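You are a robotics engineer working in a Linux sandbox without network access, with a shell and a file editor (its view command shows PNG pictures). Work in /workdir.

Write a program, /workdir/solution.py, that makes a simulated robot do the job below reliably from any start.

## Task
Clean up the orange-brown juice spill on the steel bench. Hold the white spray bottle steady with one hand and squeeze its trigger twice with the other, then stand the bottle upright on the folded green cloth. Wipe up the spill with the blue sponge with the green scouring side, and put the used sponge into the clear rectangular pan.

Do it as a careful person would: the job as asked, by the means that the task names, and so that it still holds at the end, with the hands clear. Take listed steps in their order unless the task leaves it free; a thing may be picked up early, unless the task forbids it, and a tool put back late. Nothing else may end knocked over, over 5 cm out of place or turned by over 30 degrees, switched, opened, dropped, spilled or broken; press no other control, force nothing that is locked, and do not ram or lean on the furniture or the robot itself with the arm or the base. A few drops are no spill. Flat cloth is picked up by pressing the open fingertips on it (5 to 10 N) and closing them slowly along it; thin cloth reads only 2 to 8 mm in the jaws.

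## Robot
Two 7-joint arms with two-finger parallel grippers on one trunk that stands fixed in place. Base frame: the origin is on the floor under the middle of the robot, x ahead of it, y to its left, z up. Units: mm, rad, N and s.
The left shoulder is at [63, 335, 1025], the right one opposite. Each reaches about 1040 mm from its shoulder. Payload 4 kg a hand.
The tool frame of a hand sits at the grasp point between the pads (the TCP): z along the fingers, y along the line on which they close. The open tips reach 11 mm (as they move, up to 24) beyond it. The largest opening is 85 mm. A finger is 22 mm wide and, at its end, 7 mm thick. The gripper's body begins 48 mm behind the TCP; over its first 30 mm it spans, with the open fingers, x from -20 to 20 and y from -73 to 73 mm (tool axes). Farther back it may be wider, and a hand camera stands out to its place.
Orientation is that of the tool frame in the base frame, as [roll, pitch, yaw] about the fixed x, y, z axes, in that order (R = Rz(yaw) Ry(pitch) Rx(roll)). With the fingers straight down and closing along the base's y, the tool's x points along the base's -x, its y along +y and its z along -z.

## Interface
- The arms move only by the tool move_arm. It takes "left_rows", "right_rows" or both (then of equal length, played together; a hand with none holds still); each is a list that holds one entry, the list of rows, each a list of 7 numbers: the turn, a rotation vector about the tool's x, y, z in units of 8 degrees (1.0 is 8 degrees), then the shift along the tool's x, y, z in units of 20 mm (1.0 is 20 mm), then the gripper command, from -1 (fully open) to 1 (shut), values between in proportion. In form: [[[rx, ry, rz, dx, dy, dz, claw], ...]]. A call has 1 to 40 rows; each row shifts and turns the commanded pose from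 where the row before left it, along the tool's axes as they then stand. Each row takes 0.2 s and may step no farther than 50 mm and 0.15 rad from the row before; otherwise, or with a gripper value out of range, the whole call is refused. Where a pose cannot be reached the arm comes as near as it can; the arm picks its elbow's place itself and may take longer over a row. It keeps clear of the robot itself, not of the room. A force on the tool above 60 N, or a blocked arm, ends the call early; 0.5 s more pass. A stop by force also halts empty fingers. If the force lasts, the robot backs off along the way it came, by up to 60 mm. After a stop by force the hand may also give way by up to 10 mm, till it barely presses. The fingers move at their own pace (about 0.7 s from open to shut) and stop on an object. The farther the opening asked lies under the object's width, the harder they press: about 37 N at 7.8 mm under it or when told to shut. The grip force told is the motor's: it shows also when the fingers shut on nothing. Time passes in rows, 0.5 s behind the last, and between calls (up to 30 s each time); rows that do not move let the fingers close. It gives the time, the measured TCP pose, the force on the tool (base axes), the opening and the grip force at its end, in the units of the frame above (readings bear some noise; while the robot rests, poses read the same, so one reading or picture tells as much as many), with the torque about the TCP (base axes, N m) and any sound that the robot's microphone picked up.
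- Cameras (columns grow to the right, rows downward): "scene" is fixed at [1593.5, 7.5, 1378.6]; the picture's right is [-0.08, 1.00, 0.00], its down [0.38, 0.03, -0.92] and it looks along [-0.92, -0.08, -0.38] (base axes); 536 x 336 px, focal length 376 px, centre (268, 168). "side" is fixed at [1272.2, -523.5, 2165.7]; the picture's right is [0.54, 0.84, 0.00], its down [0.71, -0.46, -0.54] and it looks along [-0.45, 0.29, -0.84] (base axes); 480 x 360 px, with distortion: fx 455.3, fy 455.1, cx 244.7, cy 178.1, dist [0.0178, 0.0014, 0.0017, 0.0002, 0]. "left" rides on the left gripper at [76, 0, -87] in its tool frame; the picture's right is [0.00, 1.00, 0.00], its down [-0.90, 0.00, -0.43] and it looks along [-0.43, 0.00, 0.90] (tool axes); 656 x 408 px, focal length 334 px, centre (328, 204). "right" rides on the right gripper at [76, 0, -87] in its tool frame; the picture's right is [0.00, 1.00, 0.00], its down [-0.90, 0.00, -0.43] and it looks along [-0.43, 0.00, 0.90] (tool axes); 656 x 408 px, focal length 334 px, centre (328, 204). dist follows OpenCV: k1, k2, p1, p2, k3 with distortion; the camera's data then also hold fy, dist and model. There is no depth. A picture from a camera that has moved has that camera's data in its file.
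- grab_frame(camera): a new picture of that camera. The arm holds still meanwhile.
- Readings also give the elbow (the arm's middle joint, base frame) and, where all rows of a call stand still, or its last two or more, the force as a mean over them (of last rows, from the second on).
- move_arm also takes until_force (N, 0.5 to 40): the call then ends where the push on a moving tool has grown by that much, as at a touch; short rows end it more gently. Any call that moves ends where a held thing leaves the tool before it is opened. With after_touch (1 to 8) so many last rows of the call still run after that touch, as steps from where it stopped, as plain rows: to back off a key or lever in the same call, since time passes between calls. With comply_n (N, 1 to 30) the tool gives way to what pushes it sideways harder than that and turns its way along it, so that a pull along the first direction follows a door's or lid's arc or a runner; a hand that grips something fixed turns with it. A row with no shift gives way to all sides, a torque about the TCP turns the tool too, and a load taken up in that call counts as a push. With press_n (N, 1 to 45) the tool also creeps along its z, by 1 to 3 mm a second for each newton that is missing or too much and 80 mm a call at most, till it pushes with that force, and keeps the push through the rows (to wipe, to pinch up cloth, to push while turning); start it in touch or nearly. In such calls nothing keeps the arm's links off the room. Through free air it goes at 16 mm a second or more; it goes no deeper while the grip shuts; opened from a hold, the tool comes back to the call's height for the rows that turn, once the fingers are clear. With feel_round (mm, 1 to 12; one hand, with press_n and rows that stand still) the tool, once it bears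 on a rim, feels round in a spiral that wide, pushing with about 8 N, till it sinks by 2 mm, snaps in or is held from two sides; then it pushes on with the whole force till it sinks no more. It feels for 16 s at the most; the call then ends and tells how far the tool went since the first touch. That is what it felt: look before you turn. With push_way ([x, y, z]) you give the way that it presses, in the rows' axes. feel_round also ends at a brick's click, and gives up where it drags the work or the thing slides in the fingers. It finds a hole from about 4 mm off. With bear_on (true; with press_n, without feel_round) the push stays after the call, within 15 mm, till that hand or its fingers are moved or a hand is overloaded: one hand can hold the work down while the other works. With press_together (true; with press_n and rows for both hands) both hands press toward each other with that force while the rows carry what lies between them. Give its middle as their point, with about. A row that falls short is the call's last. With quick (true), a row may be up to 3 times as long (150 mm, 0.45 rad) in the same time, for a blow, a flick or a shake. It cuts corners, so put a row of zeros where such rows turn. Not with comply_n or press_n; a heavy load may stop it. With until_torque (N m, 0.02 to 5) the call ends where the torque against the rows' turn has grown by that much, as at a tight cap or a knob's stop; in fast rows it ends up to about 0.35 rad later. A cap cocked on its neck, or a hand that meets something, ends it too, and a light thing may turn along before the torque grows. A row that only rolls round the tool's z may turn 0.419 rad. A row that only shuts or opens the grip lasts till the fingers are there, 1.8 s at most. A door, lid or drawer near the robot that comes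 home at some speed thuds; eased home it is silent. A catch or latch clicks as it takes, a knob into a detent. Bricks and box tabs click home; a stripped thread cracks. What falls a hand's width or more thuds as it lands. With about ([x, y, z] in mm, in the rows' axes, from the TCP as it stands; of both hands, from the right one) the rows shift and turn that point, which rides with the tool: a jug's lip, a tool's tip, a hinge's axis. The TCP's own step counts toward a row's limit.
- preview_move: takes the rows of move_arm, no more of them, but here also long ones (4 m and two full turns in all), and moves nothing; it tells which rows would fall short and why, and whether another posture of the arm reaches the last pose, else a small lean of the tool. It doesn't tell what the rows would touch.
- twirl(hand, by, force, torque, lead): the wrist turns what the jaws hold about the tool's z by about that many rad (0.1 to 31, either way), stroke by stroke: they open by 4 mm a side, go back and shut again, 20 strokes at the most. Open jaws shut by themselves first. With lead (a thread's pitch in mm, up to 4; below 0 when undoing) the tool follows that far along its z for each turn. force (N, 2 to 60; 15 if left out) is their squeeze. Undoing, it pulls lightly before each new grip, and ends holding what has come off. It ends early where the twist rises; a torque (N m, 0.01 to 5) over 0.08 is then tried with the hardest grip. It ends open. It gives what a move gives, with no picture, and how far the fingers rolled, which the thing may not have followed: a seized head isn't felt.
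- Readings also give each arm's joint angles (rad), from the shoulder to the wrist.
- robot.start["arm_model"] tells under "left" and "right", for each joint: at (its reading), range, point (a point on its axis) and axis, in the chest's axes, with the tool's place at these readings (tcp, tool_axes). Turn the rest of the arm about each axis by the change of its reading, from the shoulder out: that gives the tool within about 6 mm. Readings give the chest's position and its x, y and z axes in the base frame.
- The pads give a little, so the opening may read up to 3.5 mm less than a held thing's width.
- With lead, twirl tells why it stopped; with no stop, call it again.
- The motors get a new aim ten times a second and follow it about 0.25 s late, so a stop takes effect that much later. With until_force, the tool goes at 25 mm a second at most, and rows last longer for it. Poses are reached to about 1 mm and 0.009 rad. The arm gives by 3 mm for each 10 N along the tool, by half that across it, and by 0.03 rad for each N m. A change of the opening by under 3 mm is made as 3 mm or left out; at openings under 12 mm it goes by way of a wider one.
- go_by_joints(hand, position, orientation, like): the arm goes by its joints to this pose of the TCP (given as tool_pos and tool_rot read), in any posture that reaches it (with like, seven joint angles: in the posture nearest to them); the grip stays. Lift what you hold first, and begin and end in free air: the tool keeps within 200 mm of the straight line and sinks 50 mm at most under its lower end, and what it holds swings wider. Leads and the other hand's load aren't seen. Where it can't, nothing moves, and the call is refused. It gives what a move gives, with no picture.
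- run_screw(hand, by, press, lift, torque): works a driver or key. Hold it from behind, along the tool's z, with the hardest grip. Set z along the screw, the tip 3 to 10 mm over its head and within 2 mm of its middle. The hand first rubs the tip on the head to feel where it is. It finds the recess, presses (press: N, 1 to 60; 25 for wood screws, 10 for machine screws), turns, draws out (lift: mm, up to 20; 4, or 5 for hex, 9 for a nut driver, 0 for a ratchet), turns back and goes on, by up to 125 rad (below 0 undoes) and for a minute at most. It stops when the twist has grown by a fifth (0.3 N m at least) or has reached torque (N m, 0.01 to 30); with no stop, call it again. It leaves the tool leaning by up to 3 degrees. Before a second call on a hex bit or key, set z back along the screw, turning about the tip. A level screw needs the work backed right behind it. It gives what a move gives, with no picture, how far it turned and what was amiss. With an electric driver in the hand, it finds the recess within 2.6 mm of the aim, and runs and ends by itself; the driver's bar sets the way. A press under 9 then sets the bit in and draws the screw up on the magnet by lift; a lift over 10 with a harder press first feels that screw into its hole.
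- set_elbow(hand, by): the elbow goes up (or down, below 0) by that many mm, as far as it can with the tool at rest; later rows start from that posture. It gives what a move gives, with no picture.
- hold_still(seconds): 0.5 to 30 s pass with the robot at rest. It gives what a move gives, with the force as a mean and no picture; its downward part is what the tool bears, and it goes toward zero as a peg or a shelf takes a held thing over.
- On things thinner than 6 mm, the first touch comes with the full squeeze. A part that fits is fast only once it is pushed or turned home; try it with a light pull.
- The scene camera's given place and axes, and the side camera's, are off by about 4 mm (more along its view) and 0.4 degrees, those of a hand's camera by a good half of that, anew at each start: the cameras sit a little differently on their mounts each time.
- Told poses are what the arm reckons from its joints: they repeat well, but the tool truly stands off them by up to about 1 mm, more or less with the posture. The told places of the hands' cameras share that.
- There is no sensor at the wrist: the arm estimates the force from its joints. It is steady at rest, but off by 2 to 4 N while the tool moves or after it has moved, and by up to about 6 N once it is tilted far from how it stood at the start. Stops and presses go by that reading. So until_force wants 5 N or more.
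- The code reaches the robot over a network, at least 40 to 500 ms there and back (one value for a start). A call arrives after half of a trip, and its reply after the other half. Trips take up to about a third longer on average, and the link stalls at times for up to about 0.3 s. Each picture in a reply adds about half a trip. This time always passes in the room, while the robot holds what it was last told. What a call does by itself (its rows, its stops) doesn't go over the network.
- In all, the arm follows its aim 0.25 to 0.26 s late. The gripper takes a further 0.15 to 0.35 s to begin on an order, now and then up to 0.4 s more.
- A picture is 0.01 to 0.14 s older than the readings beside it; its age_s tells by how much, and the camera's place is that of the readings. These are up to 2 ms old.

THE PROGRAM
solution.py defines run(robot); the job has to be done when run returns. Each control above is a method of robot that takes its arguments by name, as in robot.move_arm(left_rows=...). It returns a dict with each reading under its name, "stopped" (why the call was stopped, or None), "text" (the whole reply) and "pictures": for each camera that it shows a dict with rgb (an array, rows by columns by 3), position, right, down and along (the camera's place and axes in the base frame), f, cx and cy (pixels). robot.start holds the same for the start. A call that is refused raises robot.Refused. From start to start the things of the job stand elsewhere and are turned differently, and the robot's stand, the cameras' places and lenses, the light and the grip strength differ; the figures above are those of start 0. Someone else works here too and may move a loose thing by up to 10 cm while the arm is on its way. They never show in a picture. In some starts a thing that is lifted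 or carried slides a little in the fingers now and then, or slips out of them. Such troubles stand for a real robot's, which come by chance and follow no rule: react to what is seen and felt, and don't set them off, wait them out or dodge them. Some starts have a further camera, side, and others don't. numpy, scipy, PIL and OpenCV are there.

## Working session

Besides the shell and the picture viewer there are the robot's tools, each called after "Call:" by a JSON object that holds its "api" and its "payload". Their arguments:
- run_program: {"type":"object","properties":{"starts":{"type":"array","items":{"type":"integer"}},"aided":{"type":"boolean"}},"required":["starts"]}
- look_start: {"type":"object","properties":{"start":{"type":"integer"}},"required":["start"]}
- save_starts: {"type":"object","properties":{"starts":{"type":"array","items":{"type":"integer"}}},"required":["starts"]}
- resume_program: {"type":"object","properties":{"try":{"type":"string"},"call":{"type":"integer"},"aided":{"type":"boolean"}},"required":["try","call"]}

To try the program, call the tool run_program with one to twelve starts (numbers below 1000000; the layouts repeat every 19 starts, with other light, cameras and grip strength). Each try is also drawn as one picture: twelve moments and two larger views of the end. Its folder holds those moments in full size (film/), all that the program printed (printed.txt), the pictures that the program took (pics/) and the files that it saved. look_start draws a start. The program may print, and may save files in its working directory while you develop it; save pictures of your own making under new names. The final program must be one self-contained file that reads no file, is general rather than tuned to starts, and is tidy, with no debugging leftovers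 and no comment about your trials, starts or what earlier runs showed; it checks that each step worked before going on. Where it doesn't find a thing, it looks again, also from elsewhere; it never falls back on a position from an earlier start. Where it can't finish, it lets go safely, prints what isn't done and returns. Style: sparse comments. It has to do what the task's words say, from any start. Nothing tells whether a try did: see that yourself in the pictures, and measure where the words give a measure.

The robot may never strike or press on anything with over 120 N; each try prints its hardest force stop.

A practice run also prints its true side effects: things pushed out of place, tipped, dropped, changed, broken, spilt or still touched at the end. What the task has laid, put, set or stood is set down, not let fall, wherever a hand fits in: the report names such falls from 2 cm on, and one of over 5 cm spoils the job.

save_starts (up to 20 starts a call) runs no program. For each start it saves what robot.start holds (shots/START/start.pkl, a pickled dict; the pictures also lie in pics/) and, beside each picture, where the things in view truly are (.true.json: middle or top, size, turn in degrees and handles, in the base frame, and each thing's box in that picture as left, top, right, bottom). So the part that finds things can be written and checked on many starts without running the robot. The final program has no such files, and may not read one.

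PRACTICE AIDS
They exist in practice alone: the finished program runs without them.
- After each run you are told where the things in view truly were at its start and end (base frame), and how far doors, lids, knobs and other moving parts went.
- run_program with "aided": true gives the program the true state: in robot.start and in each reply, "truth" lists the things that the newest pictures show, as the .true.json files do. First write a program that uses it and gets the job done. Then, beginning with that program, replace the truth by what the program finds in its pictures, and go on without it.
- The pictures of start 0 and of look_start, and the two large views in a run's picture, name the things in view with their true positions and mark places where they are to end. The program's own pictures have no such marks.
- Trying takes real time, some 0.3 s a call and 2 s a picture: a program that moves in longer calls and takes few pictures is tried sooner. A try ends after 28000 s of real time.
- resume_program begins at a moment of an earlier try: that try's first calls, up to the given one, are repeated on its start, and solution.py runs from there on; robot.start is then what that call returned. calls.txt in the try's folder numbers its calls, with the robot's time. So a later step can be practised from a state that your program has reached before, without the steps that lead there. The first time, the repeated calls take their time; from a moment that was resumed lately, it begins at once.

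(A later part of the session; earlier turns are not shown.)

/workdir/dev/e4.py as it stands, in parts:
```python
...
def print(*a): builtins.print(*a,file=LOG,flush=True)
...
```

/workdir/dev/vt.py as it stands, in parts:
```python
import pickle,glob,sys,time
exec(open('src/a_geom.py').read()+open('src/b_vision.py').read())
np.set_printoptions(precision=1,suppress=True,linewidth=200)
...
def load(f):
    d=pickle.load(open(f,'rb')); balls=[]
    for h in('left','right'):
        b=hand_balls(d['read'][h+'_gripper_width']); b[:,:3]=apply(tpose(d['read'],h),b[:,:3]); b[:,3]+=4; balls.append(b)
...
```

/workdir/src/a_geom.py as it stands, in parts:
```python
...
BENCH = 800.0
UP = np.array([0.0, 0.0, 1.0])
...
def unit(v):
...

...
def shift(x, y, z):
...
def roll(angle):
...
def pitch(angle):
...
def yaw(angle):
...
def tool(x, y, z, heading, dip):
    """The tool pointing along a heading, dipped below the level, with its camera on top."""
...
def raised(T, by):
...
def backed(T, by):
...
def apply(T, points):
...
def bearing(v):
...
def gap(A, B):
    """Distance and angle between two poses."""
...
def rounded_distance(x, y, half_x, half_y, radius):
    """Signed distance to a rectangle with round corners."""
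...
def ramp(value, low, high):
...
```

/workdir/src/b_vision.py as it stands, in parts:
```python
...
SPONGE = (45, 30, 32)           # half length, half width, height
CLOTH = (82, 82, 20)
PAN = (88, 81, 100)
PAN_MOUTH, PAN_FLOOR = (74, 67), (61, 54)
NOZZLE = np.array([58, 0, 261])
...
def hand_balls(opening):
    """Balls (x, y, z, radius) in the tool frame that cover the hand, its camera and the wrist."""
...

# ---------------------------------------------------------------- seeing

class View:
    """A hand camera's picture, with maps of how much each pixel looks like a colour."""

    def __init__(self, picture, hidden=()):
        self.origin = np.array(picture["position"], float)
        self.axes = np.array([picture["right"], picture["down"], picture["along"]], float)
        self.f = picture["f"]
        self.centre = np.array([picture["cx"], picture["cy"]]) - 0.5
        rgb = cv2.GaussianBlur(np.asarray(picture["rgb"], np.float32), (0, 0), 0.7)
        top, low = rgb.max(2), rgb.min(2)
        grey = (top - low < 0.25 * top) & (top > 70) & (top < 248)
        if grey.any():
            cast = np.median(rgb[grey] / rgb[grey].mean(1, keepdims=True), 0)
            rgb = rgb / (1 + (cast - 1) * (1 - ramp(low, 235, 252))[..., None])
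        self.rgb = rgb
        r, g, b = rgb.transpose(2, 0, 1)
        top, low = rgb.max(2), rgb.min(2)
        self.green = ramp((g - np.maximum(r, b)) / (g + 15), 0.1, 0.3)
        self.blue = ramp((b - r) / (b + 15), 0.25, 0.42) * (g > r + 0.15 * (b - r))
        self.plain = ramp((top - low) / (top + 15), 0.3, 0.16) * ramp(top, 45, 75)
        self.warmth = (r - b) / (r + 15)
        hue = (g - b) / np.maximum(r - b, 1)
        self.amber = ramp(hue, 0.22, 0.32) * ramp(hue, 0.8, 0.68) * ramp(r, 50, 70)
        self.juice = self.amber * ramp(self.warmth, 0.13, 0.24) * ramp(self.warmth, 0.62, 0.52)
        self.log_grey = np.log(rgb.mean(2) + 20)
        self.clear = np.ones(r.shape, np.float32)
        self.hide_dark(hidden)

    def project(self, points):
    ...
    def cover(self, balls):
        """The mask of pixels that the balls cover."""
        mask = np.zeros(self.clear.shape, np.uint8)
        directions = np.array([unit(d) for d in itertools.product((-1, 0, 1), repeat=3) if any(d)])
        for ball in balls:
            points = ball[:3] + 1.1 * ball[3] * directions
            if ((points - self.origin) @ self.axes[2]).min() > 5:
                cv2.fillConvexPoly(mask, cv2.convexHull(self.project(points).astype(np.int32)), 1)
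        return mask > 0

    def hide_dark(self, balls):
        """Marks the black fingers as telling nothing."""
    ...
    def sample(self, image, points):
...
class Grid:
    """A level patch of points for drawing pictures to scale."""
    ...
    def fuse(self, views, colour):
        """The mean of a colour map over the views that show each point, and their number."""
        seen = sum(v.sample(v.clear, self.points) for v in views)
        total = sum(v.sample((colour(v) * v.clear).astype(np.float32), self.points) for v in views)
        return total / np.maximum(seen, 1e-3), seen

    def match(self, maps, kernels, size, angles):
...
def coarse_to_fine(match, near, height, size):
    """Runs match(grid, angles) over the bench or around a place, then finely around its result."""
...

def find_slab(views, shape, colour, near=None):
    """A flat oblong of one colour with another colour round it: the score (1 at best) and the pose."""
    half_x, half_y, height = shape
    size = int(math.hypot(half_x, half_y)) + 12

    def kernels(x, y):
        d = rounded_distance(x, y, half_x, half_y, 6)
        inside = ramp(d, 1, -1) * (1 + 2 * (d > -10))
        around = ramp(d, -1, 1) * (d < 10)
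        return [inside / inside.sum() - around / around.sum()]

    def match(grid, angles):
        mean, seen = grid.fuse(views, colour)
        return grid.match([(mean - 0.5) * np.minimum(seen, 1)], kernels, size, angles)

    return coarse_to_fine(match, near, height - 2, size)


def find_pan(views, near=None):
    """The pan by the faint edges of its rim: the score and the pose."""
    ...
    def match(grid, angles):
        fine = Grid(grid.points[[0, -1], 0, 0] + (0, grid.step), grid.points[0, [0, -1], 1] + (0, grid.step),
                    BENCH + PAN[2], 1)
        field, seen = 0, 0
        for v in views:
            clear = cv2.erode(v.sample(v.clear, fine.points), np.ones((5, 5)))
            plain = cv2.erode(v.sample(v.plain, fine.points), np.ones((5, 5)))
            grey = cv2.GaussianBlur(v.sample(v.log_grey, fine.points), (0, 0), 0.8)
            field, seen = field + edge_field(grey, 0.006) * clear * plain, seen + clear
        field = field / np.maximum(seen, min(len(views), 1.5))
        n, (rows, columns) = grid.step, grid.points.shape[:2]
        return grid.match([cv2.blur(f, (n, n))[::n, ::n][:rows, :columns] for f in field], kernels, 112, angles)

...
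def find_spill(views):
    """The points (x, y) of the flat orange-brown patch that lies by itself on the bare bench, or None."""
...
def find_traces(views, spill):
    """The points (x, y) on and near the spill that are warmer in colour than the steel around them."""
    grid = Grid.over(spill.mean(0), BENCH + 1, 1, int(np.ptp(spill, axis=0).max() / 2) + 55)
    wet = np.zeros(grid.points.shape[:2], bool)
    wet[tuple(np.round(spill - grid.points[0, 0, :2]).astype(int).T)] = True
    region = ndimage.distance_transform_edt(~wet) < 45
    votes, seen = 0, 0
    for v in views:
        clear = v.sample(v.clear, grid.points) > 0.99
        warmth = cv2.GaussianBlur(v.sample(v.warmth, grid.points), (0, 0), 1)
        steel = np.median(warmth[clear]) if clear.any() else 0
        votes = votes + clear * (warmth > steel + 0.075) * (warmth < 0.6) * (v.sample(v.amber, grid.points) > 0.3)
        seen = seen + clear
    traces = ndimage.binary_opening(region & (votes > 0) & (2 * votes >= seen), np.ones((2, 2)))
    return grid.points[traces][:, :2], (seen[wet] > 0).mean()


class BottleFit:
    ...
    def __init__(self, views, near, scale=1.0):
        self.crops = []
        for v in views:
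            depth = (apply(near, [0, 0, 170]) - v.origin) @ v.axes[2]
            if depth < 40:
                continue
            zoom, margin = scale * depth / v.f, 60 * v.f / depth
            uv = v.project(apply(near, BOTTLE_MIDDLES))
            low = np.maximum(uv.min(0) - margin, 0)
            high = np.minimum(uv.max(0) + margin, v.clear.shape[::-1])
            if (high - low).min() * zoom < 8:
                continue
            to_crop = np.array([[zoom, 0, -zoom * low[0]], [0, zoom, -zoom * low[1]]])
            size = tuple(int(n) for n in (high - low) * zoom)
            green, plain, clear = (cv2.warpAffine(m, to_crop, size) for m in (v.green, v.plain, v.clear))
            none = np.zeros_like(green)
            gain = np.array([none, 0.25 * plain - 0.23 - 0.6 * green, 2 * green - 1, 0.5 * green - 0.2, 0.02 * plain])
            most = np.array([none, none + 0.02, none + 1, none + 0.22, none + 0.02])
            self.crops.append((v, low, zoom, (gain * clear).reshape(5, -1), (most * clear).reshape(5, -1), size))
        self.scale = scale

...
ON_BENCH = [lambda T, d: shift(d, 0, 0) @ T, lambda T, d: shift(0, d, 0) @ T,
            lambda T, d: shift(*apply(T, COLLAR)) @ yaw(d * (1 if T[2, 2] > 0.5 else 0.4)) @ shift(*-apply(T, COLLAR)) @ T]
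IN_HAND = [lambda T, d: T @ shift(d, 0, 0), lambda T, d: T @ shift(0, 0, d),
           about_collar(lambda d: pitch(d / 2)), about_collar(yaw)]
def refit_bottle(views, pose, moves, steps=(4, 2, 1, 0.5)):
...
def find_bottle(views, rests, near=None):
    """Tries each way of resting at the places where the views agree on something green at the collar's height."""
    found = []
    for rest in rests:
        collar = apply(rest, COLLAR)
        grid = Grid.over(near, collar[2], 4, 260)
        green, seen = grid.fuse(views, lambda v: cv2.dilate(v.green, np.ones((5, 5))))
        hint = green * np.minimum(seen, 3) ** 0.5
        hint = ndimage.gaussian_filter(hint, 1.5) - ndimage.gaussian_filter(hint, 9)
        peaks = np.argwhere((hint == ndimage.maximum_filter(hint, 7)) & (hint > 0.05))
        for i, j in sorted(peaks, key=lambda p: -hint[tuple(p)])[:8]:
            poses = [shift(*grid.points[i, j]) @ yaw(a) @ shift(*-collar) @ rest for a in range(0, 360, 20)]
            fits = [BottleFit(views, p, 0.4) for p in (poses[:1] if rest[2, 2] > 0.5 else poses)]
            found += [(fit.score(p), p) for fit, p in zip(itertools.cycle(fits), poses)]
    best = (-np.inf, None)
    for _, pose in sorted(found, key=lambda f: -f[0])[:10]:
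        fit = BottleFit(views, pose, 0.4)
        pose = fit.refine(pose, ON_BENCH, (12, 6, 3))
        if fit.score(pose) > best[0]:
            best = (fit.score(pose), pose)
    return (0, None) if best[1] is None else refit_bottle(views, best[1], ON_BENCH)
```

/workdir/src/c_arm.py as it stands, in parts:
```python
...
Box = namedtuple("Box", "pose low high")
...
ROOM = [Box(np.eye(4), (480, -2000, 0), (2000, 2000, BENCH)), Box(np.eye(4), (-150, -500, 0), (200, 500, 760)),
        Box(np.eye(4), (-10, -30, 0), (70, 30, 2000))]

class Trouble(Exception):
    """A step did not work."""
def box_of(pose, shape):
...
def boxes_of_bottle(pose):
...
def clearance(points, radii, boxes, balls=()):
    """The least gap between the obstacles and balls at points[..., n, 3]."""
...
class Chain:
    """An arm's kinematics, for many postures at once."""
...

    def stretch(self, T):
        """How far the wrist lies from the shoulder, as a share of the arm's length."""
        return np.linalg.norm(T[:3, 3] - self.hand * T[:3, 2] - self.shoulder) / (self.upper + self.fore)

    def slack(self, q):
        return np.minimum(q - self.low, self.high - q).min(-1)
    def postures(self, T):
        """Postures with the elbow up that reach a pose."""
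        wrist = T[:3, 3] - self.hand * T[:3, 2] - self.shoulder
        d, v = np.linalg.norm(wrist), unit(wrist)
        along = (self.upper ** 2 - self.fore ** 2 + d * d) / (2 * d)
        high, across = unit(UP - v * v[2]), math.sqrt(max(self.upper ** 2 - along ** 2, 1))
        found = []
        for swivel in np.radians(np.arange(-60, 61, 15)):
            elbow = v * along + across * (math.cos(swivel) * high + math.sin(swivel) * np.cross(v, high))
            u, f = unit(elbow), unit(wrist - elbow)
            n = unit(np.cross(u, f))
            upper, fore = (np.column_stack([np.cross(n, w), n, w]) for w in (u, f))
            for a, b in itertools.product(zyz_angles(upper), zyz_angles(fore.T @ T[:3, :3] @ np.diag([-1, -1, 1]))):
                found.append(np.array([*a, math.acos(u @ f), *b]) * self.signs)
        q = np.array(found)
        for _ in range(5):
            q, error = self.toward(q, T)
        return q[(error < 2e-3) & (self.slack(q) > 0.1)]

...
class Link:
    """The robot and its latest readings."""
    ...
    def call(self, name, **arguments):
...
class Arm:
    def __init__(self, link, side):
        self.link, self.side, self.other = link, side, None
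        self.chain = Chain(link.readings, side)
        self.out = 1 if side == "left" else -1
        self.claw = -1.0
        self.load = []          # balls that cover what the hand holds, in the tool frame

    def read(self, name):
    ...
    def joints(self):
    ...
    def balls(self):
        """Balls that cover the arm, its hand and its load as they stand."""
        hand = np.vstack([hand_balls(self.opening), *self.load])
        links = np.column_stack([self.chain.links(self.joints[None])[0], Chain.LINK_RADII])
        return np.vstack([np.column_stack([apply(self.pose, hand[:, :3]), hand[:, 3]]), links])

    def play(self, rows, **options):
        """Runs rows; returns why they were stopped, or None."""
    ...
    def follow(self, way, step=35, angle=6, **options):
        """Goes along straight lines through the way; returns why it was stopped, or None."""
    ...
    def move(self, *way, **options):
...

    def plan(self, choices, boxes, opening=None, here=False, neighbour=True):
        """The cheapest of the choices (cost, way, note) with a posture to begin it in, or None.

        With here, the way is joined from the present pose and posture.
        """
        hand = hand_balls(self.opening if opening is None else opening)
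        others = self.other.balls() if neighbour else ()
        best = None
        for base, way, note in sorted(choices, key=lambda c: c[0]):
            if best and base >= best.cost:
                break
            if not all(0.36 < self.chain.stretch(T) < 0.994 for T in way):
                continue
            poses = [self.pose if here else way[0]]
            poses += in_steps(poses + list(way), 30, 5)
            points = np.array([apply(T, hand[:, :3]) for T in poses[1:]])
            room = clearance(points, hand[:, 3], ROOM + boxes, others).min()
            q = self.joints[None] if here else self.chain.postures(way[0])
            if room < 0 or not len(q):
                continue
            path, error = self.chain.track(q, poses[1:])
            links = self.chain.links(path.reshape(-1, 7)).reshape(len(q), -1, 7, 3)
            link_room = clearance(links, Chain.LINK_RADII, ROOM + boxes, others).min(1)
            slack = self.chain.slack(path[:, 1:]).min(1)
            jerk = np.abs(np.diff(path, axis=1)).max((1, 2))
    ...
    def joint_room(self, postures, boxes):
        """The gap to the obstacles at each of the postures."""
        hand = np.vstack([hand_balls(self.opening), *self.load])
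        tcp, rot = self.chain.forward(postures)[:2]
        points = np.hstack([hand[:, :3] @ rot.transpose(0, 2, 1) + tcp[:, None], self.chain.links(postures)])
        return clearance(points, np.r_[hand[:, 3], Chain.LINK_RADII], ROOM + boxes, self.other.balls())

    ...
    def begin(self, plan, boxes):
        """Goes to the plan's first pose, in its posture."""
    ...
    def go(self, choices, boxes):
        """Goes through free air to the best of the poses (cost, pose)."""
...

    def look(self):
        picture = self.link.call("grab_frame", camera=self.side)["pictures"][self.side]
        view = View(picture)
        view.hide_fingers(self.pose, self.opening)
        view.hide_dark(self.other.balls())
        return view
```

```bash
cd /workdir && ls start0/pics runs runs/005_start0 | head -80; python3 -c "
import json,glob
for f in sorted(glob.glob('shots/0/pics/*.true.json'))[:2]:
    print(f); print(json.dumps(json.load(open(f)))[:2500])
"; cat dev/tile.py; cat dev/base.py
```

```text
runs:
002_start1
003_start1
004_start1
005_start0
005_start11
005_start13
005_start18
005_start3
005_start7
005_start8
005_start9

runs/005_start0:
calls.txt
film
film.png
log.txt
pics
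printed.txt
snap_00_left.pkl
snap_01_right.pkl
snap_02_left.pkl
snap_03_right.pkl
snap_04_right.pkl
snap_05_left.pkl
snap_06_right.pkl
snap_07_left.pkl
snap_08_right.pkl
snap_09_right.pkl
snap_10_right.pkl
snap_11_right.pkl
snap_12_left.pkl
snap_13_right.pkl
snap_14_left.pkl
snap_15_right.pkl
solution.py

start0/pics:
000_left.json
000_left.png
000_right.json
000_right.png
000_scene.json
000_scene.png
000_side.json
000_side.png
shots/0/pics/000_left.true.json
{"time_s": 0.0, "things": [{"name": "spray bottle", "centre": [619.0, 17.0, 935.0], "size": [111.0, 58.0, 270.0], "yaw": 74.0, "tilt": 0, "foot_top_z": [800.0, 1070.0], "box": [153, 249, 286, 408]}, {"name": "spray bottle trigger", "centre": [609.0, -18.0, 1025.0], "handles": [[607.0, -24.0, 1020.0]], "moves": "turns", "axis": [0.96, -0.28, 0.0], "pivot": [610.0, -14.0, 1048.0], "now": -0.0, "shut_open": [0.0, 20.0], "box": [179, 350, 194, 382]}, {"name": "folded cleaning cloth", "centre": [713.0, 416.0, 810.0], "size": [161.0, 168.0, 20.0], "yaw": -141.0, "tilt": 0, "foot_top_z": [799.0, 821.0], "box": [414, 263, 499, 351]}, {"name": "sponge", "centre": [662.0, 171.0, 816.0], "corners": [[711.0, 194.0, 803.0], [622.0, 207.0, 803.0], [613.0, 147.0, 803.0], [702.0, 135.0, 817.0]], "top_z": 832.0, "box": [321, 260, 365, 316]}, {"name": "returns pan", "centre": [672.0, -497.0, 850.0], "size": [176.0, 162.0, 100.0], "yaw": -33.0, "tilt": 0, "foot_top_z": [800.0, 900.0], "box": [0, 270, 16, 324]}]}
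shots/0/pics/000_right.true.json
{"time_s": 0.0, "things": [{"name": "spray bottle", "centre": [619.0, 17.0, 935.0], "size": [111.0, 58.0, 270.0], "yaw": 74.0, "tilt": 0, "foot_top_z": [800.0, 1070.0], "box": [400, 250, 493, 408]}, {"name": "spray bottle trigger", "centre": [609.0, -18.0, 1025.0], "handles": [[607.0, -24.0, 1020.0]], "moves": "turns", "axis": [0.96, -0.28, 0.0], "pivot": [610.0, -14.0, 1048.0], "now": -0.0, "shut_open": [0.0, 20.0], "box": [438, 350, 463, 387]}, {"name": "folded cleaning cloth", "centre": [713.0, 416.0, 810.0], "size": [161.0, 168.0, 20.0], "yaw": -141.0, "tilt": 0, "foot_top_z": [799.0, 821.0], "box": [574, 260, 656, 350]}, {"name": "sponge", "centre": [662.0, 171.0, 816.0], "corners": [[711.0, 194.0, 803.0], [622.0, 207.0, 803.0], [613.0, 147.0, 803.0], [702.0, 135.0, 817.0]], "top_z": 832.0, "box": [495, 261, 543, 310]}, {"name": "returns pan", "centre": [672.0, -497.0, 850.0], "size": [176.0, 162.0, 100.0], "yaw": -33.0, "tilt": 0, "foot_top_z": [800.0, 900.0], "box": [53, 253, 167, 353]}]}
import sys,cv2,numpy as np
out=sys.argv[1]; cols=int(sys.argv[2]); w=int(sys.argv[3])
ims=[]
for f in sys.argv[4:]:
    im=cv2.imread(f); im=cv2.resize(im,(w,w*408//656),interpolation=cv2.INTER_AREA if w<im.shape[1] else cv2.INTER_CUBIC)
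    cv2.putText(im,f.split('/')[-1][:-4],(4,16),0,0.5,(0,0,255),1); ims.append(im)
while len(ims)%cols: ims.append(np.zeros_like(ims[0]))
cv2.imwrite(out,np.vstack([np.hstack(ims[i:i+cols]) for i in range(0,len(ims),cols)]))
import math, pickle
import numpy as np, cv2
from scipy.spatial.transform import Rotation as Rot

def unit(v):
    v=np.asarray(v,float); return v/np.linalg.norm(v)
def hv(a): return np.array([math.cos(a),math.sin(a),0.])
UP=np.array([0,0,1.])
def tool(head,pitch,roll=0.):
    z=hv(head)*math.cos(pitch)-UP*math.sin(pitch)
    x=hv(head)*math.sin(pitch)+UP*math.cos(pitch)
    return np.column_stack([x,np.cross(z,x),z])@Rot.from_rotvec([0,0,roll]).as_matrix()
D=math.radians
class Bot:
    def __init__(s,robot):
        s.r=robot; s.last=robot.start; s.claw={'left':-1,'right':-1}; s.n=0
    def pose(s,h):
        return np.array(s.last[h+'_tool_pos']),Rot.from_euler('xyz',s.last[h+'_tool_rot']).as_matrix()
    def rows(s,h,way,step=40,turn=0.13):
        p,R=s.pose(h); out=[]
        for q,Q in way:
            rv=Rot.from_matrix(R.T@Q).as_rotvec()
            n=max(1,math.ceil(max(np.linalg.norm(q-p)/step,np.linalg.norm(rv)/turn)))
            d=(q-p)/n
            for i in range(n):
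                out.append([*(rv/n/D(8)),*(R.T@d/20),s.claw[h]])
                R=R@Rot.from_rotvec(rv/n).as_matrix()
            p=np.array(q,float)
        return [[float(v) for v in r] for r in out]
    def play(s,h,rows,**k):
        for i in range(0,len(rows),40):
            s.last=s.r.move_arm(**{h+'_rows':[rows[i:i+40]]},**k)
            if s.last['stopped']: print('STOP',s.last['stopped']); break
        return s.last
    def go(s,h,p,R,step=40,turn=0.13,**k):
        p=np.array(p,float)
        s.play(h,s.rows(h,[(p,R)],step,turn),**k)
        s.rep(h,p,R)
    def rep(s,h,p=None,R=None):
        q,Q=s.pose(h); L=s.last
        e='' if p is None else f"err {np.round(q-p,1)} {np.linalg.norm(Rot.from_matrix(R.T@Q).as_rotvec()):.3f}"
        print(f"t{L['t']} {h} {q} {e} F{L[h+'_contact_force']} M{L[h+'_moment']} w{L[h+'_gripper_width']} g{L[h+'_grasp_force']} j{np.round(L[h+'_joint angles'],2)} el{L[h+'_elbow']}",L.get('sound',''))
    def grip(s,h,w,n=1):
        s.claw[h]=float(np.clip(1-2*w/85,-1,1))
        s.play(h,[[0,0,0,0,0,0,s.claw[h]]]*n); s.rep(h)
    def snap(s,c,tag=''):
        r=s.r.grab_frame(camera=c); p=r['pictures'][c]
        pickle.dump({'pic':p,'cam':c,'truth':r.get('truth'),'read':{k:v for k,v in s.last.items() if k not in('pictures',)}},open(f'snap_{s.n:02d}_{c}{tag}.pkl','wb')); s.n+=1
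        return p
    def flip(s,h):
        s.play(h,[[0,0,(-1 if h=='left' else 1)*math.pi/8/D(8),0,0,0,s.claw[h]]]*8); s.rep(h)
```

View /workdir/start0/pics/000_side.png

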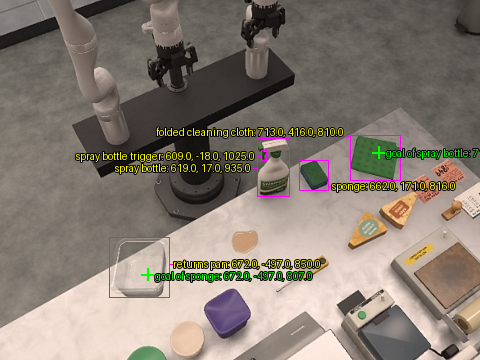

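```bash
cd /workdir && cat > dev/layouts.py <<'E'
import json,glob,numpy as np,math
def layout(n):
    T={}
    for f in sorted(glob.glob(f'shots/{n}/pics/*.true.json')):
        for t in json.load(open(f))['things']: T[t['name']]=t
    return T
if __name__=='__main__':
  for n in range(19):
    T=layout(n); B=T['spray bottle']; S=T['sponge']; C=T['folded cleaning cloth']; P=T['returns pan']
    c=np.array(S['corners'])[:,:2]; e=max([c[1]-c[0],c[2]-c[1]],key=np.linalg.norm)
    print(n,'B',B['centre'][:2],(B['yaw']+360)%360-180,'S',S['centre'][:2],round((math.degrees(math.atan2(e[1],e[0]))+90)%180-90),'C',C['centre'][:2],C['yaw'],'P',P['centre'][:2],(P['yaw']+90)%180-90)
E
python3 dev/layouts.py; cat runs/005_start0/printed.txt | tail -30; cat runs/005_start0/calls.txt | head -40; cat dev/kin2.py | tail -40
```

```text
0 B [619.0, 17.0] -106.0 S [662.0, 171.0] -8 C [713.0, 416.0] -141.0 P [672.0, -497.0] -33.0
1 B [676.0, 152.0] -88.0 S [659.0, -231.0] 84 C [772.0, 398.0] 176.0 P [749.0, -454.0] 69.0
2 B [650.0, -54.0] 65.0 S [834.0, -35.0] -71 C [680.0, 477.0] 105.0 P [763.0, -458.0] 0.0
3 B [649.0, 229.0] 6.0 S [704.0, 71.0] -23 C [671.0, 434.0] -165.0 P [749.0, -336.0] -88.0
4 B [628.0, -21.0] 120.0 S [794.0, 29.0] -82 C [693.0, 552.0] 119.0 P [702.0, -556.0] 15.0
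5 B [732.0, 436.0] 128.0 S [654.0, 169.0] -58 C [687.0, 639.0] 80.0 P [685.0, -480.0] 36.0
6 B [656.0, 220.0] 150.0 S [720.0, -81.0] 72 C [725.0, 437.0] 101.0 P [743.0, -568.0] -72.0
7 B [669.0, 151.0] -106.0 S [788.0, -56.0] 35 C [723.0, 428.0] -139.0 P [694.0, -447.0] -3.0
8 B [586.0, 164.0] -6.0 S [757.0, -74.0] 77 C [684.0, 352.0] 89.0 P [643.0, -420.0] -72.0
9 B [590.0, 172.0] 21.0 S [621.0, -8.0] -63 C [657.0, 541.0] 53.0 P [650.0, -383.0] 72.0
10 B [905.0, -2.0] 67.0 S [709.0, 83.0] -33 C [735.0, 324.0] -89.0 P [731.0, -378.0] -62.0
11 B [624.0, 105.0] -57.0 S [770.0, 5.0] -44 C [667.0, 572.0] -161.0 P [720.0, -409.0] -89.0
12 B [727.0, 185.0] 116.0 S [755.0, 51.0] -32 C [739.0, 473.0] -22.0 P [653.0, -509.0] 73.0
13 B [683.0, 76.0] -19.0 S [626.0, -132.0] 48 C [712.0, 431.0] -9.0 P [663.0, -397.0] 25.0
14 B [690.0, 60.0] -58.0 S [831.0, 124.0] 73 C [752.0, 441.0] -166.0 P [719.0, -328.0] 5.0
15 B [698.0, -25.0] 32.0 S [629.0, -174.0] 0 C [662.0, 345.0] 107.0 P [759.0, -346.0] -9.0
16 B [610.0, 162.0] 158.0 S [734.0, 8.0] -16 C [653.0, 515.0] 22.0 P [672.0, -438.0] 29.0
17 B [750.0, 147.0] -154.0 S [863.0, -15.0] 66 C [706.0, 317.0] -4.0 P [767.0, -427.0] -89.0
18 B [702.0, 43.0] -109.0 S [711.0, -89.0] 15 C [673.0, 318.0] -112.0 P [718.0, -555.0] -32.0
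1 1.7 s move_arm
2 3.5 s move_arm
3 5.2 s move_arm
4 16.2 s go_by_joints
5 26.8 s go_by_joints
6 27.0 s grab_frame
7 27.2 s grab_frame
8 29.1 s move_arm
9 30.8 s move_arm
10 30.9 s grab_frame
11 31.2 s grab_frame
12 34.2 s move_arm
13 35.3 s move_arm
14 37.2 s move_arm
15 39.1 s move_arm
16 43.9 s go_by_joints
17 44.0 s grab_frame
18 45.4 s move_arm
19 45.5 s grab_frame
20 45.8 s grab_frame
21 47.3 s move_arm
22 47.5 s grab_frame
23 47.7 s grab_frame
24 48.8 s move_arm
25 51.0 s move_arm
26 51.2 s grab_frame
27 53.2 s move_arm
28 55.0 s move_arm
29 55.1 s grab_frame
30 58.5 s move_arm
31 58.6 s grab_frame
32 67.4 s hold_still
33 71.0 s move_arm
34 71.2 s grab_frame
35 71.5 s grab_frame
36 72.4 s move_arm
37 74.8 s move_arm
38 76.2 s move_arm
39 78.5 s move_arm
40 78.7 s grab_frame
    def slack(self, q):
        return np.minimum(q - self.lo, self.hi - q).min(-1)
    def track(self, q, poses):
        path, worst = [q], np.zeros(len(q))
        for p, R in poses:
            q, _ = self.step(q, p, R)
            q, err = self.step(q, p, R)
            worst = np.maximum(worst, err)
            path.append(q)
        return np.stack(path, 1), worst
def wrap(a): return (a + math.pi) % (2 * math.pi) - math.pi
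def zyz(M):
    a, b, c = math.atan2(M[1, 2], M[0, 2]), math.acos(np.clip(M[2, 2], -1, 1)), math.atan2(M[2, 1], -M[2, 0])
    return (a, b, c), (wrap(a + math.pi), -b, wrap(c + math.pi))
def dense(way, step=30, turn=0.08):
    out=[]
    for (p,R),(q,Q) in zip(way,way[1:]):
        rv=Rot.from_matrix(R.T@Q).as_rotvec()
        n=max(1,math.ceil(max(np.linalg.norm(q-p)/step,np.linalg.norm(rv)/turn)))
        for t in np.arange(1,n+1)/n: out.append((p+(q-p)*t,R@Rot.from_rotvec(rv*t).as_matrix()))
    return out
def best_posture(ch,way,now):
    q=ch.postures(*way[0])
    if not len(q): return None
    path,err=ch.track(q,dense(way))
    sl=np.minimum(ch.slack(path).min(1),0.4)
    el=ch.forward(path.reshape(-1,7))[2][:,3].reshape(len(q),-1,3)
    jump=np.abs(np.diff(path,axis=1)).max((1,2)) if path.shape[1]>1 else 0*sl
    cost=-8*sl+100*err+np.maximum(0,1200-el[...,2].min(1))/100+np.maximum(0,200-(el[...,1]*np.sign(ch.shoulder[1])).min(1))/100+3*jump+0.1*np.abs(q-now).sum(1)
    i=cost.argmin(); print('posture',q[i].round(2),'end',path[i,-1].round(2),'slack',sl[i].round(2),'err',err[i].round(4),'elz',el[i,:,2].min().round(),'jump',jump[i].round(2))
    return q[i]
def jump(b,h,way):
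    ch=Chain(b.r.start,h)
    q=best_posture(ch,way,np.array(b.last[h+'_joint angles']))
    p,R=way[0]
    try:
        b.last=b.r.go_by_joints(hand=h,position=[float(v) for v in p],orientation=[float(v) for v in Rot.from_matrix(R).as_euler('xyz')],like=[float(v) for v in q])
    except b.r.Refused as e: print('REFUSED',e)
    b.rep(h,p,R)
def truth(r): return {t['name']:t for t in r['truth']}
```

```bash
cd /workdir && cat dev/mont.py dev/rect.py; python3 - <<'E'
import pickle
s=pickle.load(open('shots/0/start.pkl','rb'))
print(s.keys()); print(s['text'][:3000]); print(s['arm_model']['left'])
E
```

```text
import pickle,sys,cv2
import numpy as np
cam=sys.argv[1]; ss=[int(a) for a in sys.argv[3:]]
ims=[]
for s in ss:
    d=pickle.load(open(f'shots/{s}/start.pkl','rb'))
    if cam not in d['pictures']: continue
    im=d['pictures'][cam]['rgb'][:,:,::-1].copy()
    im=cv2.resize(im,(656,408))
    cv2.putText(im,str(s),(5,25),0,0.8,(0,0,255),2)
    ims.append(im)
while len(ims)%3: ims.append(np.zeros_like(ims[0]))
cv2.imwrite(sys.argv[2],np.vstack([np.hstack(ims[i:i+3]) for i in range(0,len(ims),3)]))
import pickle,cv2,numpy as np,math
def proj(p,P):
    d=P-np.asarray(p['position']); z=d@np.asarray(p['along'])
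    return np.stack([p['cx']+p['f']*(d@np.asarray(p['right']))/z,p['cy']+p['f']*(d@np.asarray(p['down']))/z],-1)
def rect(p,o,ex,ez,xr,zr,s=4,g=10):
    X,Z=np.meshgrid(np.arange(xr[0],xr[1],1/s),np.arange(zr[1],zr[0],-1/s))
    P=o+X[...,None]*ex+Z[...,None]*ez
    uv=(proj(p,P)-0.5).astype(np.float32)
    im=cv2.remap(p['rgb'][:,:,::-1],uv[...,0],uv[...,1],cv2.INTER_CUBIC)
    for x in range(xr[0],xr[1],g):
        for z in range(zr[0],zr[1],g):
            cv2.circle(im,(int((x-xr[0])*s),int((zr[1]-z)*s)),1,(0,0,255),-1)
    for x in range(xr[0],xr[1],2*g): cv2.putText(im,str(x),(int((x-xr[0])*s)-8,12),0,0.4,(0,255,255),1)
    for z in range(zr[0],zr[1],g): cv2.putText(im,str(z),(0,int((zr[1]-z)*s)+4),0,0.4,(0,255,255),1)
    return im
if __name__=='__main__':
    a=math.radians(92.2+180); ex=np.array([math.cos(a),math.sin(a),0]); o=np.array([676,152,800.])
    L=lambda n:pickle.load(open(f'runs/002_start1/snap_{n}.pkl','rb'))['pic']
    a=rect(L('07_left'),o,ex,np.array([0,0,1.]),(-70,80),(130,290),s=5)
    b=rect(L('08_left'),o,ex,np.array([0,0,1.]),(-70,80),(-60,206),s=3)
    b=cv2.resize(b,(b.shape[1],a.shape[0]))
    c=rect(L('03_right'),np.array([749,-454,900.]),np.array([math.cos(math.radians(-111)),math.sin(math.radians(-111)),0]),np.array([-math.sin(math.radians(-111)),math.cos(math.radians(-111)),0]),(-100,100),(-100,100),s=4)
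    cv2.imwrite('dev/m1.png',np.hstack([a,b,c]))
dict_keys(['stopped', 'text', 't', 'left_tool_pos', 'left_tool_rot', 'left_contact_force', 'left_moment', 'left_gripper_width', 'left_grasp_force', 'left_joint angles', 'left_elbow', 'right_tool_pos', 'right_tool_rot', 'right_contact_force', 'right_moment', 'right_gripper_width', 'right_grasp_force', 'right_joint angles', 'right_elbow', 'chest position', 'chest axes', 'pictures', 'arm_model'])
t: 0.0
left_tool_pos: [346.1, 147.9, 1206.2]
left_tool_rot: [3.14, 0.002, 3.138]
left_contact_force: [0.0, 0.0, 0.0]
left_moment: [0.0, 0.0, 0.0]
left_gripper_width: 85.2
left_grasp_force: 0.0
left_joint angles: [0.532, 0.079, -0.037, 1.262, 0.005, 1.799, 2.578]
left_elbow: [91.1, 317.9, 1444.0]
right_tool_pos: [341.1, -158.8, 1199.9]
right_tool_rot: [3.14, 0.0, 3.14]
right_contact_force: [0.0, 0.0, 0.0]
right_moment: [0.0, 0.0, 0.0]
right_gripper_width: 85.2
right_grasp_force: 0.1
right_joint angles: [0.436, 0.056, -0.115, 1.309, 0.005, 1.778, 2.59]
right_elbow: [83.1, -325.0, 1445.0]
chest position: [0.2, 0.0, 1024.8]
chest axes: [[1.0, -0.0002, 0.0], [0.0002, 1.0, 0.0], [0.0, 0.0, 1.0]]
{'at': [0.53163, 0.07924, -0.03735, 1.2617, 0.00559, 1.80031, 2.57698], 'range': [[-3.05433, 3.05433], [-2.19911, 2.19911], [-3.05433, 3.05433], [0.03491, 2.53073], [-3.05433, 3.05433], [-2.04204, 2.04204], [-3.05433, 3.05433]], 'point': [[60.0, 330.0, -128.4], [62.7, 334.6, 0.0], [80.3, 331.7, 209.7], [91.2, 317.9, 419.5], [258.8, 203.3, 467.0], [345.7, 147.7, 491.1], [345.9, 147.8, 323.7]], 'axis': [[0.0, 0.0, -1.0], [0.5069, 0.862, 0.0], [0.0682, -0.0401, 0.9969], [0.5386, 0.8426, -0.003], [0.8207, -0.5239, 0.2279], [0.5375, 0.8432, 0.0025], [0.0017, 0.0018, -1.0]], 'slides': [False, False, False, False, False, False, False], 'tcp': [346.1, 148.1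, 181.6], 'tool_axes': [[-1.0, 0.0029, -0.0017], [0.0029, 1.0, 0.0018], [0.0017, 0.0018, -1.0]]}
```

```bash
cd /workdir && python3 - <<'E'
import re
s=open('src/b_vision.py').read()
s=s.replace('''    def __init__(self, picture, hidden=()):
''','''    def __init__(self, picture, hands, blinds):
''')
s=s.replace('''        self.clear = np.ones(r.shape, np.float32)
        self.hide_dark(hidden)
''','''        fingers = self.cover(hands) & (top < 110) & (self.green + self.blue < 0.3)
        self.clear = np.float32(~ndimage.binary_dilation(fingers, iterations=2))
        self.bench = self.clear * ~self.cover(blinds)
''')
s=s.replace('''    """A hand camera's picture, with maps of how much each pixel looks like a colour."""
''','''    """A hand camera's picture, with maps of how much each pixel looks like a colour.

    The map clear leaves out the black fingers; bench also leaves out what the balls in blinds hide.
    """
''')
s=s.replace("np.zeros(self.clear.shape, np.uint8)\n        directions","np.zeros(self.green.shape, np.uint8)\n        directions")
s=re.sub(r'    def hide_dark\(self, balls\):.*?= 0\n\n','',s,flags=re.S)
s=s.replace('''        """The mean of a colour map over the views that show each point, and their number."""
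        seen = sum(v.sample(v.clear, self.points) for v in views)
        total = sum(v.sample((colour(v) * v.clear).astype(np.float32), self.points) for v in views)
        return total / np.maximum(seen, 1e-3), seen
''','''        """The mean of a colour map over the views that show each point, nearer ones first, and their number."""
        seen = np.array([v.sample(v.bench, self.points) for v in views])
        weights = seen * [1e6 / ((self.points - v.origin) ** 2).sum(-1) for v in views]
        values = [v.sample(np.float32(colour(v)), self.points) for v in views]
        return (weights * values).sum(0) / (weights.sum(0) + 1e-6), seen.sum(0)
''')
s=s.replace('''def find_slab(views, shape, colour, near=None):''','''def find_slab(views, shape, colour, near=None, lifted=0):''')
s=s.replace("return coarse_to_fine(match, near, height - 2, size)","return coarse_to_fine(match, near, lifted + height - 2, size)")
s=s.replace("cv2.erode(v.sample(v.clear, fine.points)","cv2.erode(v.sample(v.bench, fine.points)")
s=s.replace("clear = v.sample(v.clear, grid.points) > 0.99","clear = v.sample(v.bench, grid.points) > 0.99")
s=s.replace('''        green, seen = grid.fuse(views, lambda v: cv2.dilate(v.green, np.ones((5, 5))))
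        hint = green * np.minimum(seen, 3) ** 0.5
''','''        seen = sum(v.sample(v.clear, grid.points) for v in views)
        hint = sum(v.sample(cv2.dilate(v.green, np.ones((5, 5))), grid.points) for v in views) / np.sqrt(seen + 0.5)
''')
s=s.replace("key=lambda p: -hint[tuple(p)])[:8]","key=lambda p: -hint[tuple(p)])[:16]")
s=s.replace("(gain * clear).reshape(5, -1), (most * clear).reshape(5, -1), size))","(gain * weight).reshape(5, -1), (most * weight).reshape(5, -1), size))")
s=s.replace("            none = np.zeros_like(green)\n","            none, weight = np.zeros_like(green), clear * min(1, 400 / depth)\n")
s=s.replace('''

# ---------------------------------------------------------------- seeing
''','''

def hand_outline(opening):
    """Points on the outer edges of the fingers and the palm, in the tool frame."""
    half = opening / 2
    edges = [[(11, half + 7, 21), (11, half + 9, -14), (10, half + 32, -28), (10, 68, -78)],
             [(20, half + 8, -24), (20, 38, -75), (28, 28, -92), (38, 0, -92), (38, 0, -140)]]
    points = np.vstack([np.linspace(a, b, 5) for edge in edges for a, b in zip(edge, edge[1:])])
    return np.vstack([points * (x, y, 1) for x in (1, -1) for y in (1, -1)])


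def room_in_pan(points):
    """The least gap between the pan's wall or rim and points in its frame."""
    x, y, z = points.T
    t = np.clip(z / PAN[2], 0, 1)
    half_x, half_y = (low + t * (high - low) for low, high in zip(PAN_FLOOR, PAN_MOUTH))
    inside = -rounded_distance(x, y, half_x, half_y, 24)
    return np.where(z > PAN[2], np.hypot(np.maximum(inside, 0), z - PAN[2]), inside).min()


def placed(T, balls):
    return np.column_stack([apply(T, balls[:, :3]), balls[:, 3]])


BOTTLE_BALLS = np.array([(x, 0, z, 33) for x in (-26, 0, 26) for z in (24, 60, 96)]
                        + [(0, 0, 140, 38), (0, 0, 190, 24), (-15, 0, 245, 28), (32, 0, 238, 36)], float)
SPONGE_BALLS = np.array([(x, y, 16, 21) for x in (-31, 0, 31) for y in (-16, 16)], float)


# ---------------------------------------------------------------- seeing
''')
open('src/b_vision.py','w').write(s)

s=open('src/c_arm.py').read()
s=s.replace("Box(np.eye(4), (-10, -30, 0), (70, 30, 2000))]","Box(np.eye(4), (-85, -35, 0), (-20, 35, 2000))]\nCLUTTER = Box(np.eye(4), (520, -2000, 0), (2000, 2000, BENCH + 100))")
s=s.replace('''        self.load = []          # balls that cover what the hand holds, in the tool frame
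''','''        self.held, self.hold = None, None       # the name of what it holds, and its pose in the tool frame
''')
s=s.replace('''        """Balls that cover the arm, its hand and its load as they stand."""
        hand = np.vstack([hand_balls(self.opening), *self.load])
        links = np.column_stack([self.chain.links(self.joints[None])[0], Chain.LINK_RADII])
        return np.vstack([np.column_stack([apply(self.pose, hand[:, :3]), hand[:, 3]]), links])
''','''        """Balls that cover the arm and its hand as they stand."""
        links = np.column_stack([self.chain.links(self.joints[None])[0], Chain.LINK_RADII])
        return np.vstack([placed(self.pose, hand_balls(self.opening)), links])
''')
s=s.replace("        hand = np.vstack([hand_balls(self.opening), *self.load])\n","        hand = hand_balls(self.opening)\n")
s=s.replace("Chain.LINK_RADII], ROOM + boxes, self.other.balls())","Chain.LINK_RADII], ROOM + boxes + [CLUTTER], self.other.balls())")
s=s[:s.index("    def look(self):")].rstrip()+"\n"
s=s.replace('''    def stretch(self, T):
        """How far the wrist lies from the shoulder, as a share of the arm's length."""
        return np.linalg.norm(T[:3, 3] - self.hand * T[:3, 2] - self.shoulder) / (self.upper + self.fore)

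''','''    def limbs(self, T):
        """The directions of the upper arm and the forearm for raised elbows that bring the tool to a pose."""
        wrist = T[:3, 3] - self.hand * T[:3, 2] - self.shoulder
        d, v = np.linalg.norm(wrist), unit(wrist)
        along = (self.upper ** 2 - self.fore ** 2 + d * d) / (2 * d)
        high, across = unit(UP - v * v[2]), math.sqrt(max(self.upper ** 2 - along ** 2, 1))
        swivel = np.radians(np.arange(-60, 61, 15))[:, None]
        elbows = v * along + across * (np.cos(swivel) * high + np.sin(swivel) * np.cross(v, high))
        return elbows / self.upper, (wrist - elbows) / self.fore

    def strain(self, T):
        """A quick measure of how near a pose lies to the arm's limits; infinite beyond them."""
        stretch = np.linalg.norm(T[:3, 3] - self.hand * T[:3, 2] - self.shoulder) / (self.upper + self.fore)
        if not 0.36 < stretch < 0.992:
            return np.inf
        bend = math.acos(min((self.limbs(T)[1] @ T[:3, 2]).max(), 1))
        return 2 * ramp(stretch, 0.93, 0.99) + 2 * ramp(stretch, 0.5, 0.36) + (3 * ramp(bend, 1.45, 1.9) if bend < 1.9 else np.inf)

''')
a=s.index("        wrist = T[:3, 3] - self.hand * T[:3, 2] - self.shoulder\n        d, v = np.linalg.norm(wrist), unit(wrist)\n        along = (self.upper ** 2 - self.fore ** 2 + d * d) / (2 * d)\n        high, across = unit(UP - v * v[2]), math.sqrt(max(self.upper ** 2 - along ** 2, 1))\n        found")
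b=s.index("            n = unit(np.cross(u, f))")
s=s[:a]+"        found = []\n        for u, f in zip(*self.limbs(T)):\n"+s[b:]
s=s.replace("math.acos(u @ f)","math.acos(min(u @ f, 1))")
s=s.replace('''            if not all(0.36 < self.chain.stretch(T) < 0.994 for T in way):
                continue
''','''            if np.isinf(base) or any(np.isinf(self.chain.strain(T)) for T in way):
                continue
''')
s=s.replace('''    def plan(self, choices, boxes, opening=None, here=False, neighbour=True):''','''    def effort(self, way, boxes, opening=85):
        """A quick measure of how awkward poses are; infinite where the hand cannot get to them."""
        strain = 0
        for T in way:
            strain = max(strain, self.chain.strain(T))
            if np.isinf(strain):
                return strain
        hand = hand_balls(opening)
        room = clearance(np.array([apply(T, hand[:, :3]) for T in way]), hand[:, 3], ROOM[1:] + boxes).min()
        return strain + 2 * ramp(room, 25, 0) if room > 0 else np.inf

    def plan(self, choices, boxes, opening=None, here=False):''')
s=s.replace("others = self.other.balls() if neighbour else ()","others = self.other.balls()")
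s=s.replace("room = clearance(points, hand[:, 3], ROOM + boxes, others).min()","room = clearance(points, hand[:, 3], ROOM[1:] + boxes, others).min()")
s=s.replace("for base, way, note in sorted(choices, key=lambda c: c[0]):\n            if best and base >= best.cost:","for base, way, note in sorted(choices, key=lambda c: c[0])[:40]:\n            if best and base >= best.cost - 0.5:")
open('src/c_arm.py','w').write(s)
E
cat > src/d_job.py <<'E'


# ---------------------------------------------------------------- the job

SHAPES = {"sponge": SPONGE, "cloth": CLOTH, "pan": PAN}
LEAST_SCORE = {"bottle": 0.15, "sponge": 0.4, "cloth": 0.45, "pan": 0.25}
CARRY = 50                      # a carried thing's height over the bench: it clears the sponge and the cloth
BEHIND = [tool(-13, 0, 85, 0, 15), tool(-15, 0, 85, 0, 23)]
IN_FRONT = [yaw(180) @ tool(-13, 0, 85, 0, 12)]
SPONGE_GRIP, SPONGE_FREE = 44, 65
STATIONS = [(650, 280, 1200, 0, 65), (470, 380, 1200, -45, 15), (500, 230, 1250, 0, 35), (600, 480, 1200, 10, 55),
            (700, 200, 1220, -15, 50)]
POSTS = [(470, 380, 1200), (540, 430, 1220), (600, 340, 1250), (420, 480, 1250)]


def heading_of(T):
    """The heading of a tool pose with its camera on top."""
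    return bearing(T[:3, 0] + T[:3, 2])


def standing(x, y, heading, height=0):
    return shift(x, y, BENCH + height) @ yaw(heading)


def bottle_approach(grasp):
    return [raised(backed(grasp, 110), 60), backed(grasp, 110), grasp]


def sponge_approach(grasp):
    return [raised(backed(grasp, 60), 80), raised(grasp, 45), grasp]


def sponge_grip(lean, skew=0, cant=0):
    """The tool in the sponge's frame: leaning along it, turned off its length, and leaning sideways."""
    return yaw(skew) @ shift(0, 0, 34 - abs(cant) / 5) @ roll(cant) @ tool(0, 0, 0, 0, 90 - lean)


def swung(A, B):
    """The way from one tool pose to another that turns through the forward headings."""
    middle = shift(*(A[:3, 3] + B[:3, 3]) / 2) @ yaw((heading_of(B) - heading_of(A)) / 2) @ shift(*-A[:3, 3]) @ A
    return [A, middle, B]


def pinch_way(bottle, height=202):
    """The trigger hand's way to where its fingers lie round the neck and the trigger."""
    pinch = bottle @ tool(15, 0, height, 90, 0)
    return [backed(pinch, 170), backed(pinch, 90), pinch]


def cheapest(choices, count):
    return sorted((c for c in choices if np.isfinite(c[0])), key=lambda c: c[0])[:count]


class Job:
    def __init__(self, robot):
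        self.link = Link(robot)
        self.left, self.right = self.arms = Arm(self.link, "left"), Arm(self.link, "right")
        self.left.other, self.right.other = self.right, self.left
        self.seen, self.views, self.spill = {}, [], None
        self.squeezes, self.wiped = 0, False

    # ------------------------------------------------------------ where things are

    def where(self, name):
        return next((arm.pose @ arm.hold for arm in self.arms if arm.held == name), self.seen.get(name))

    def boxes(self, *but):
        boxes = [box_of(self.where(name), shape) for name, shape in SHAPES.items() if name in self.seen and name not in but]
        if "bottle" not in self.seen:
            return boxes + [Box(np.eye(4), (540, -200, 0), (1100, 750, BENCH + 290))]
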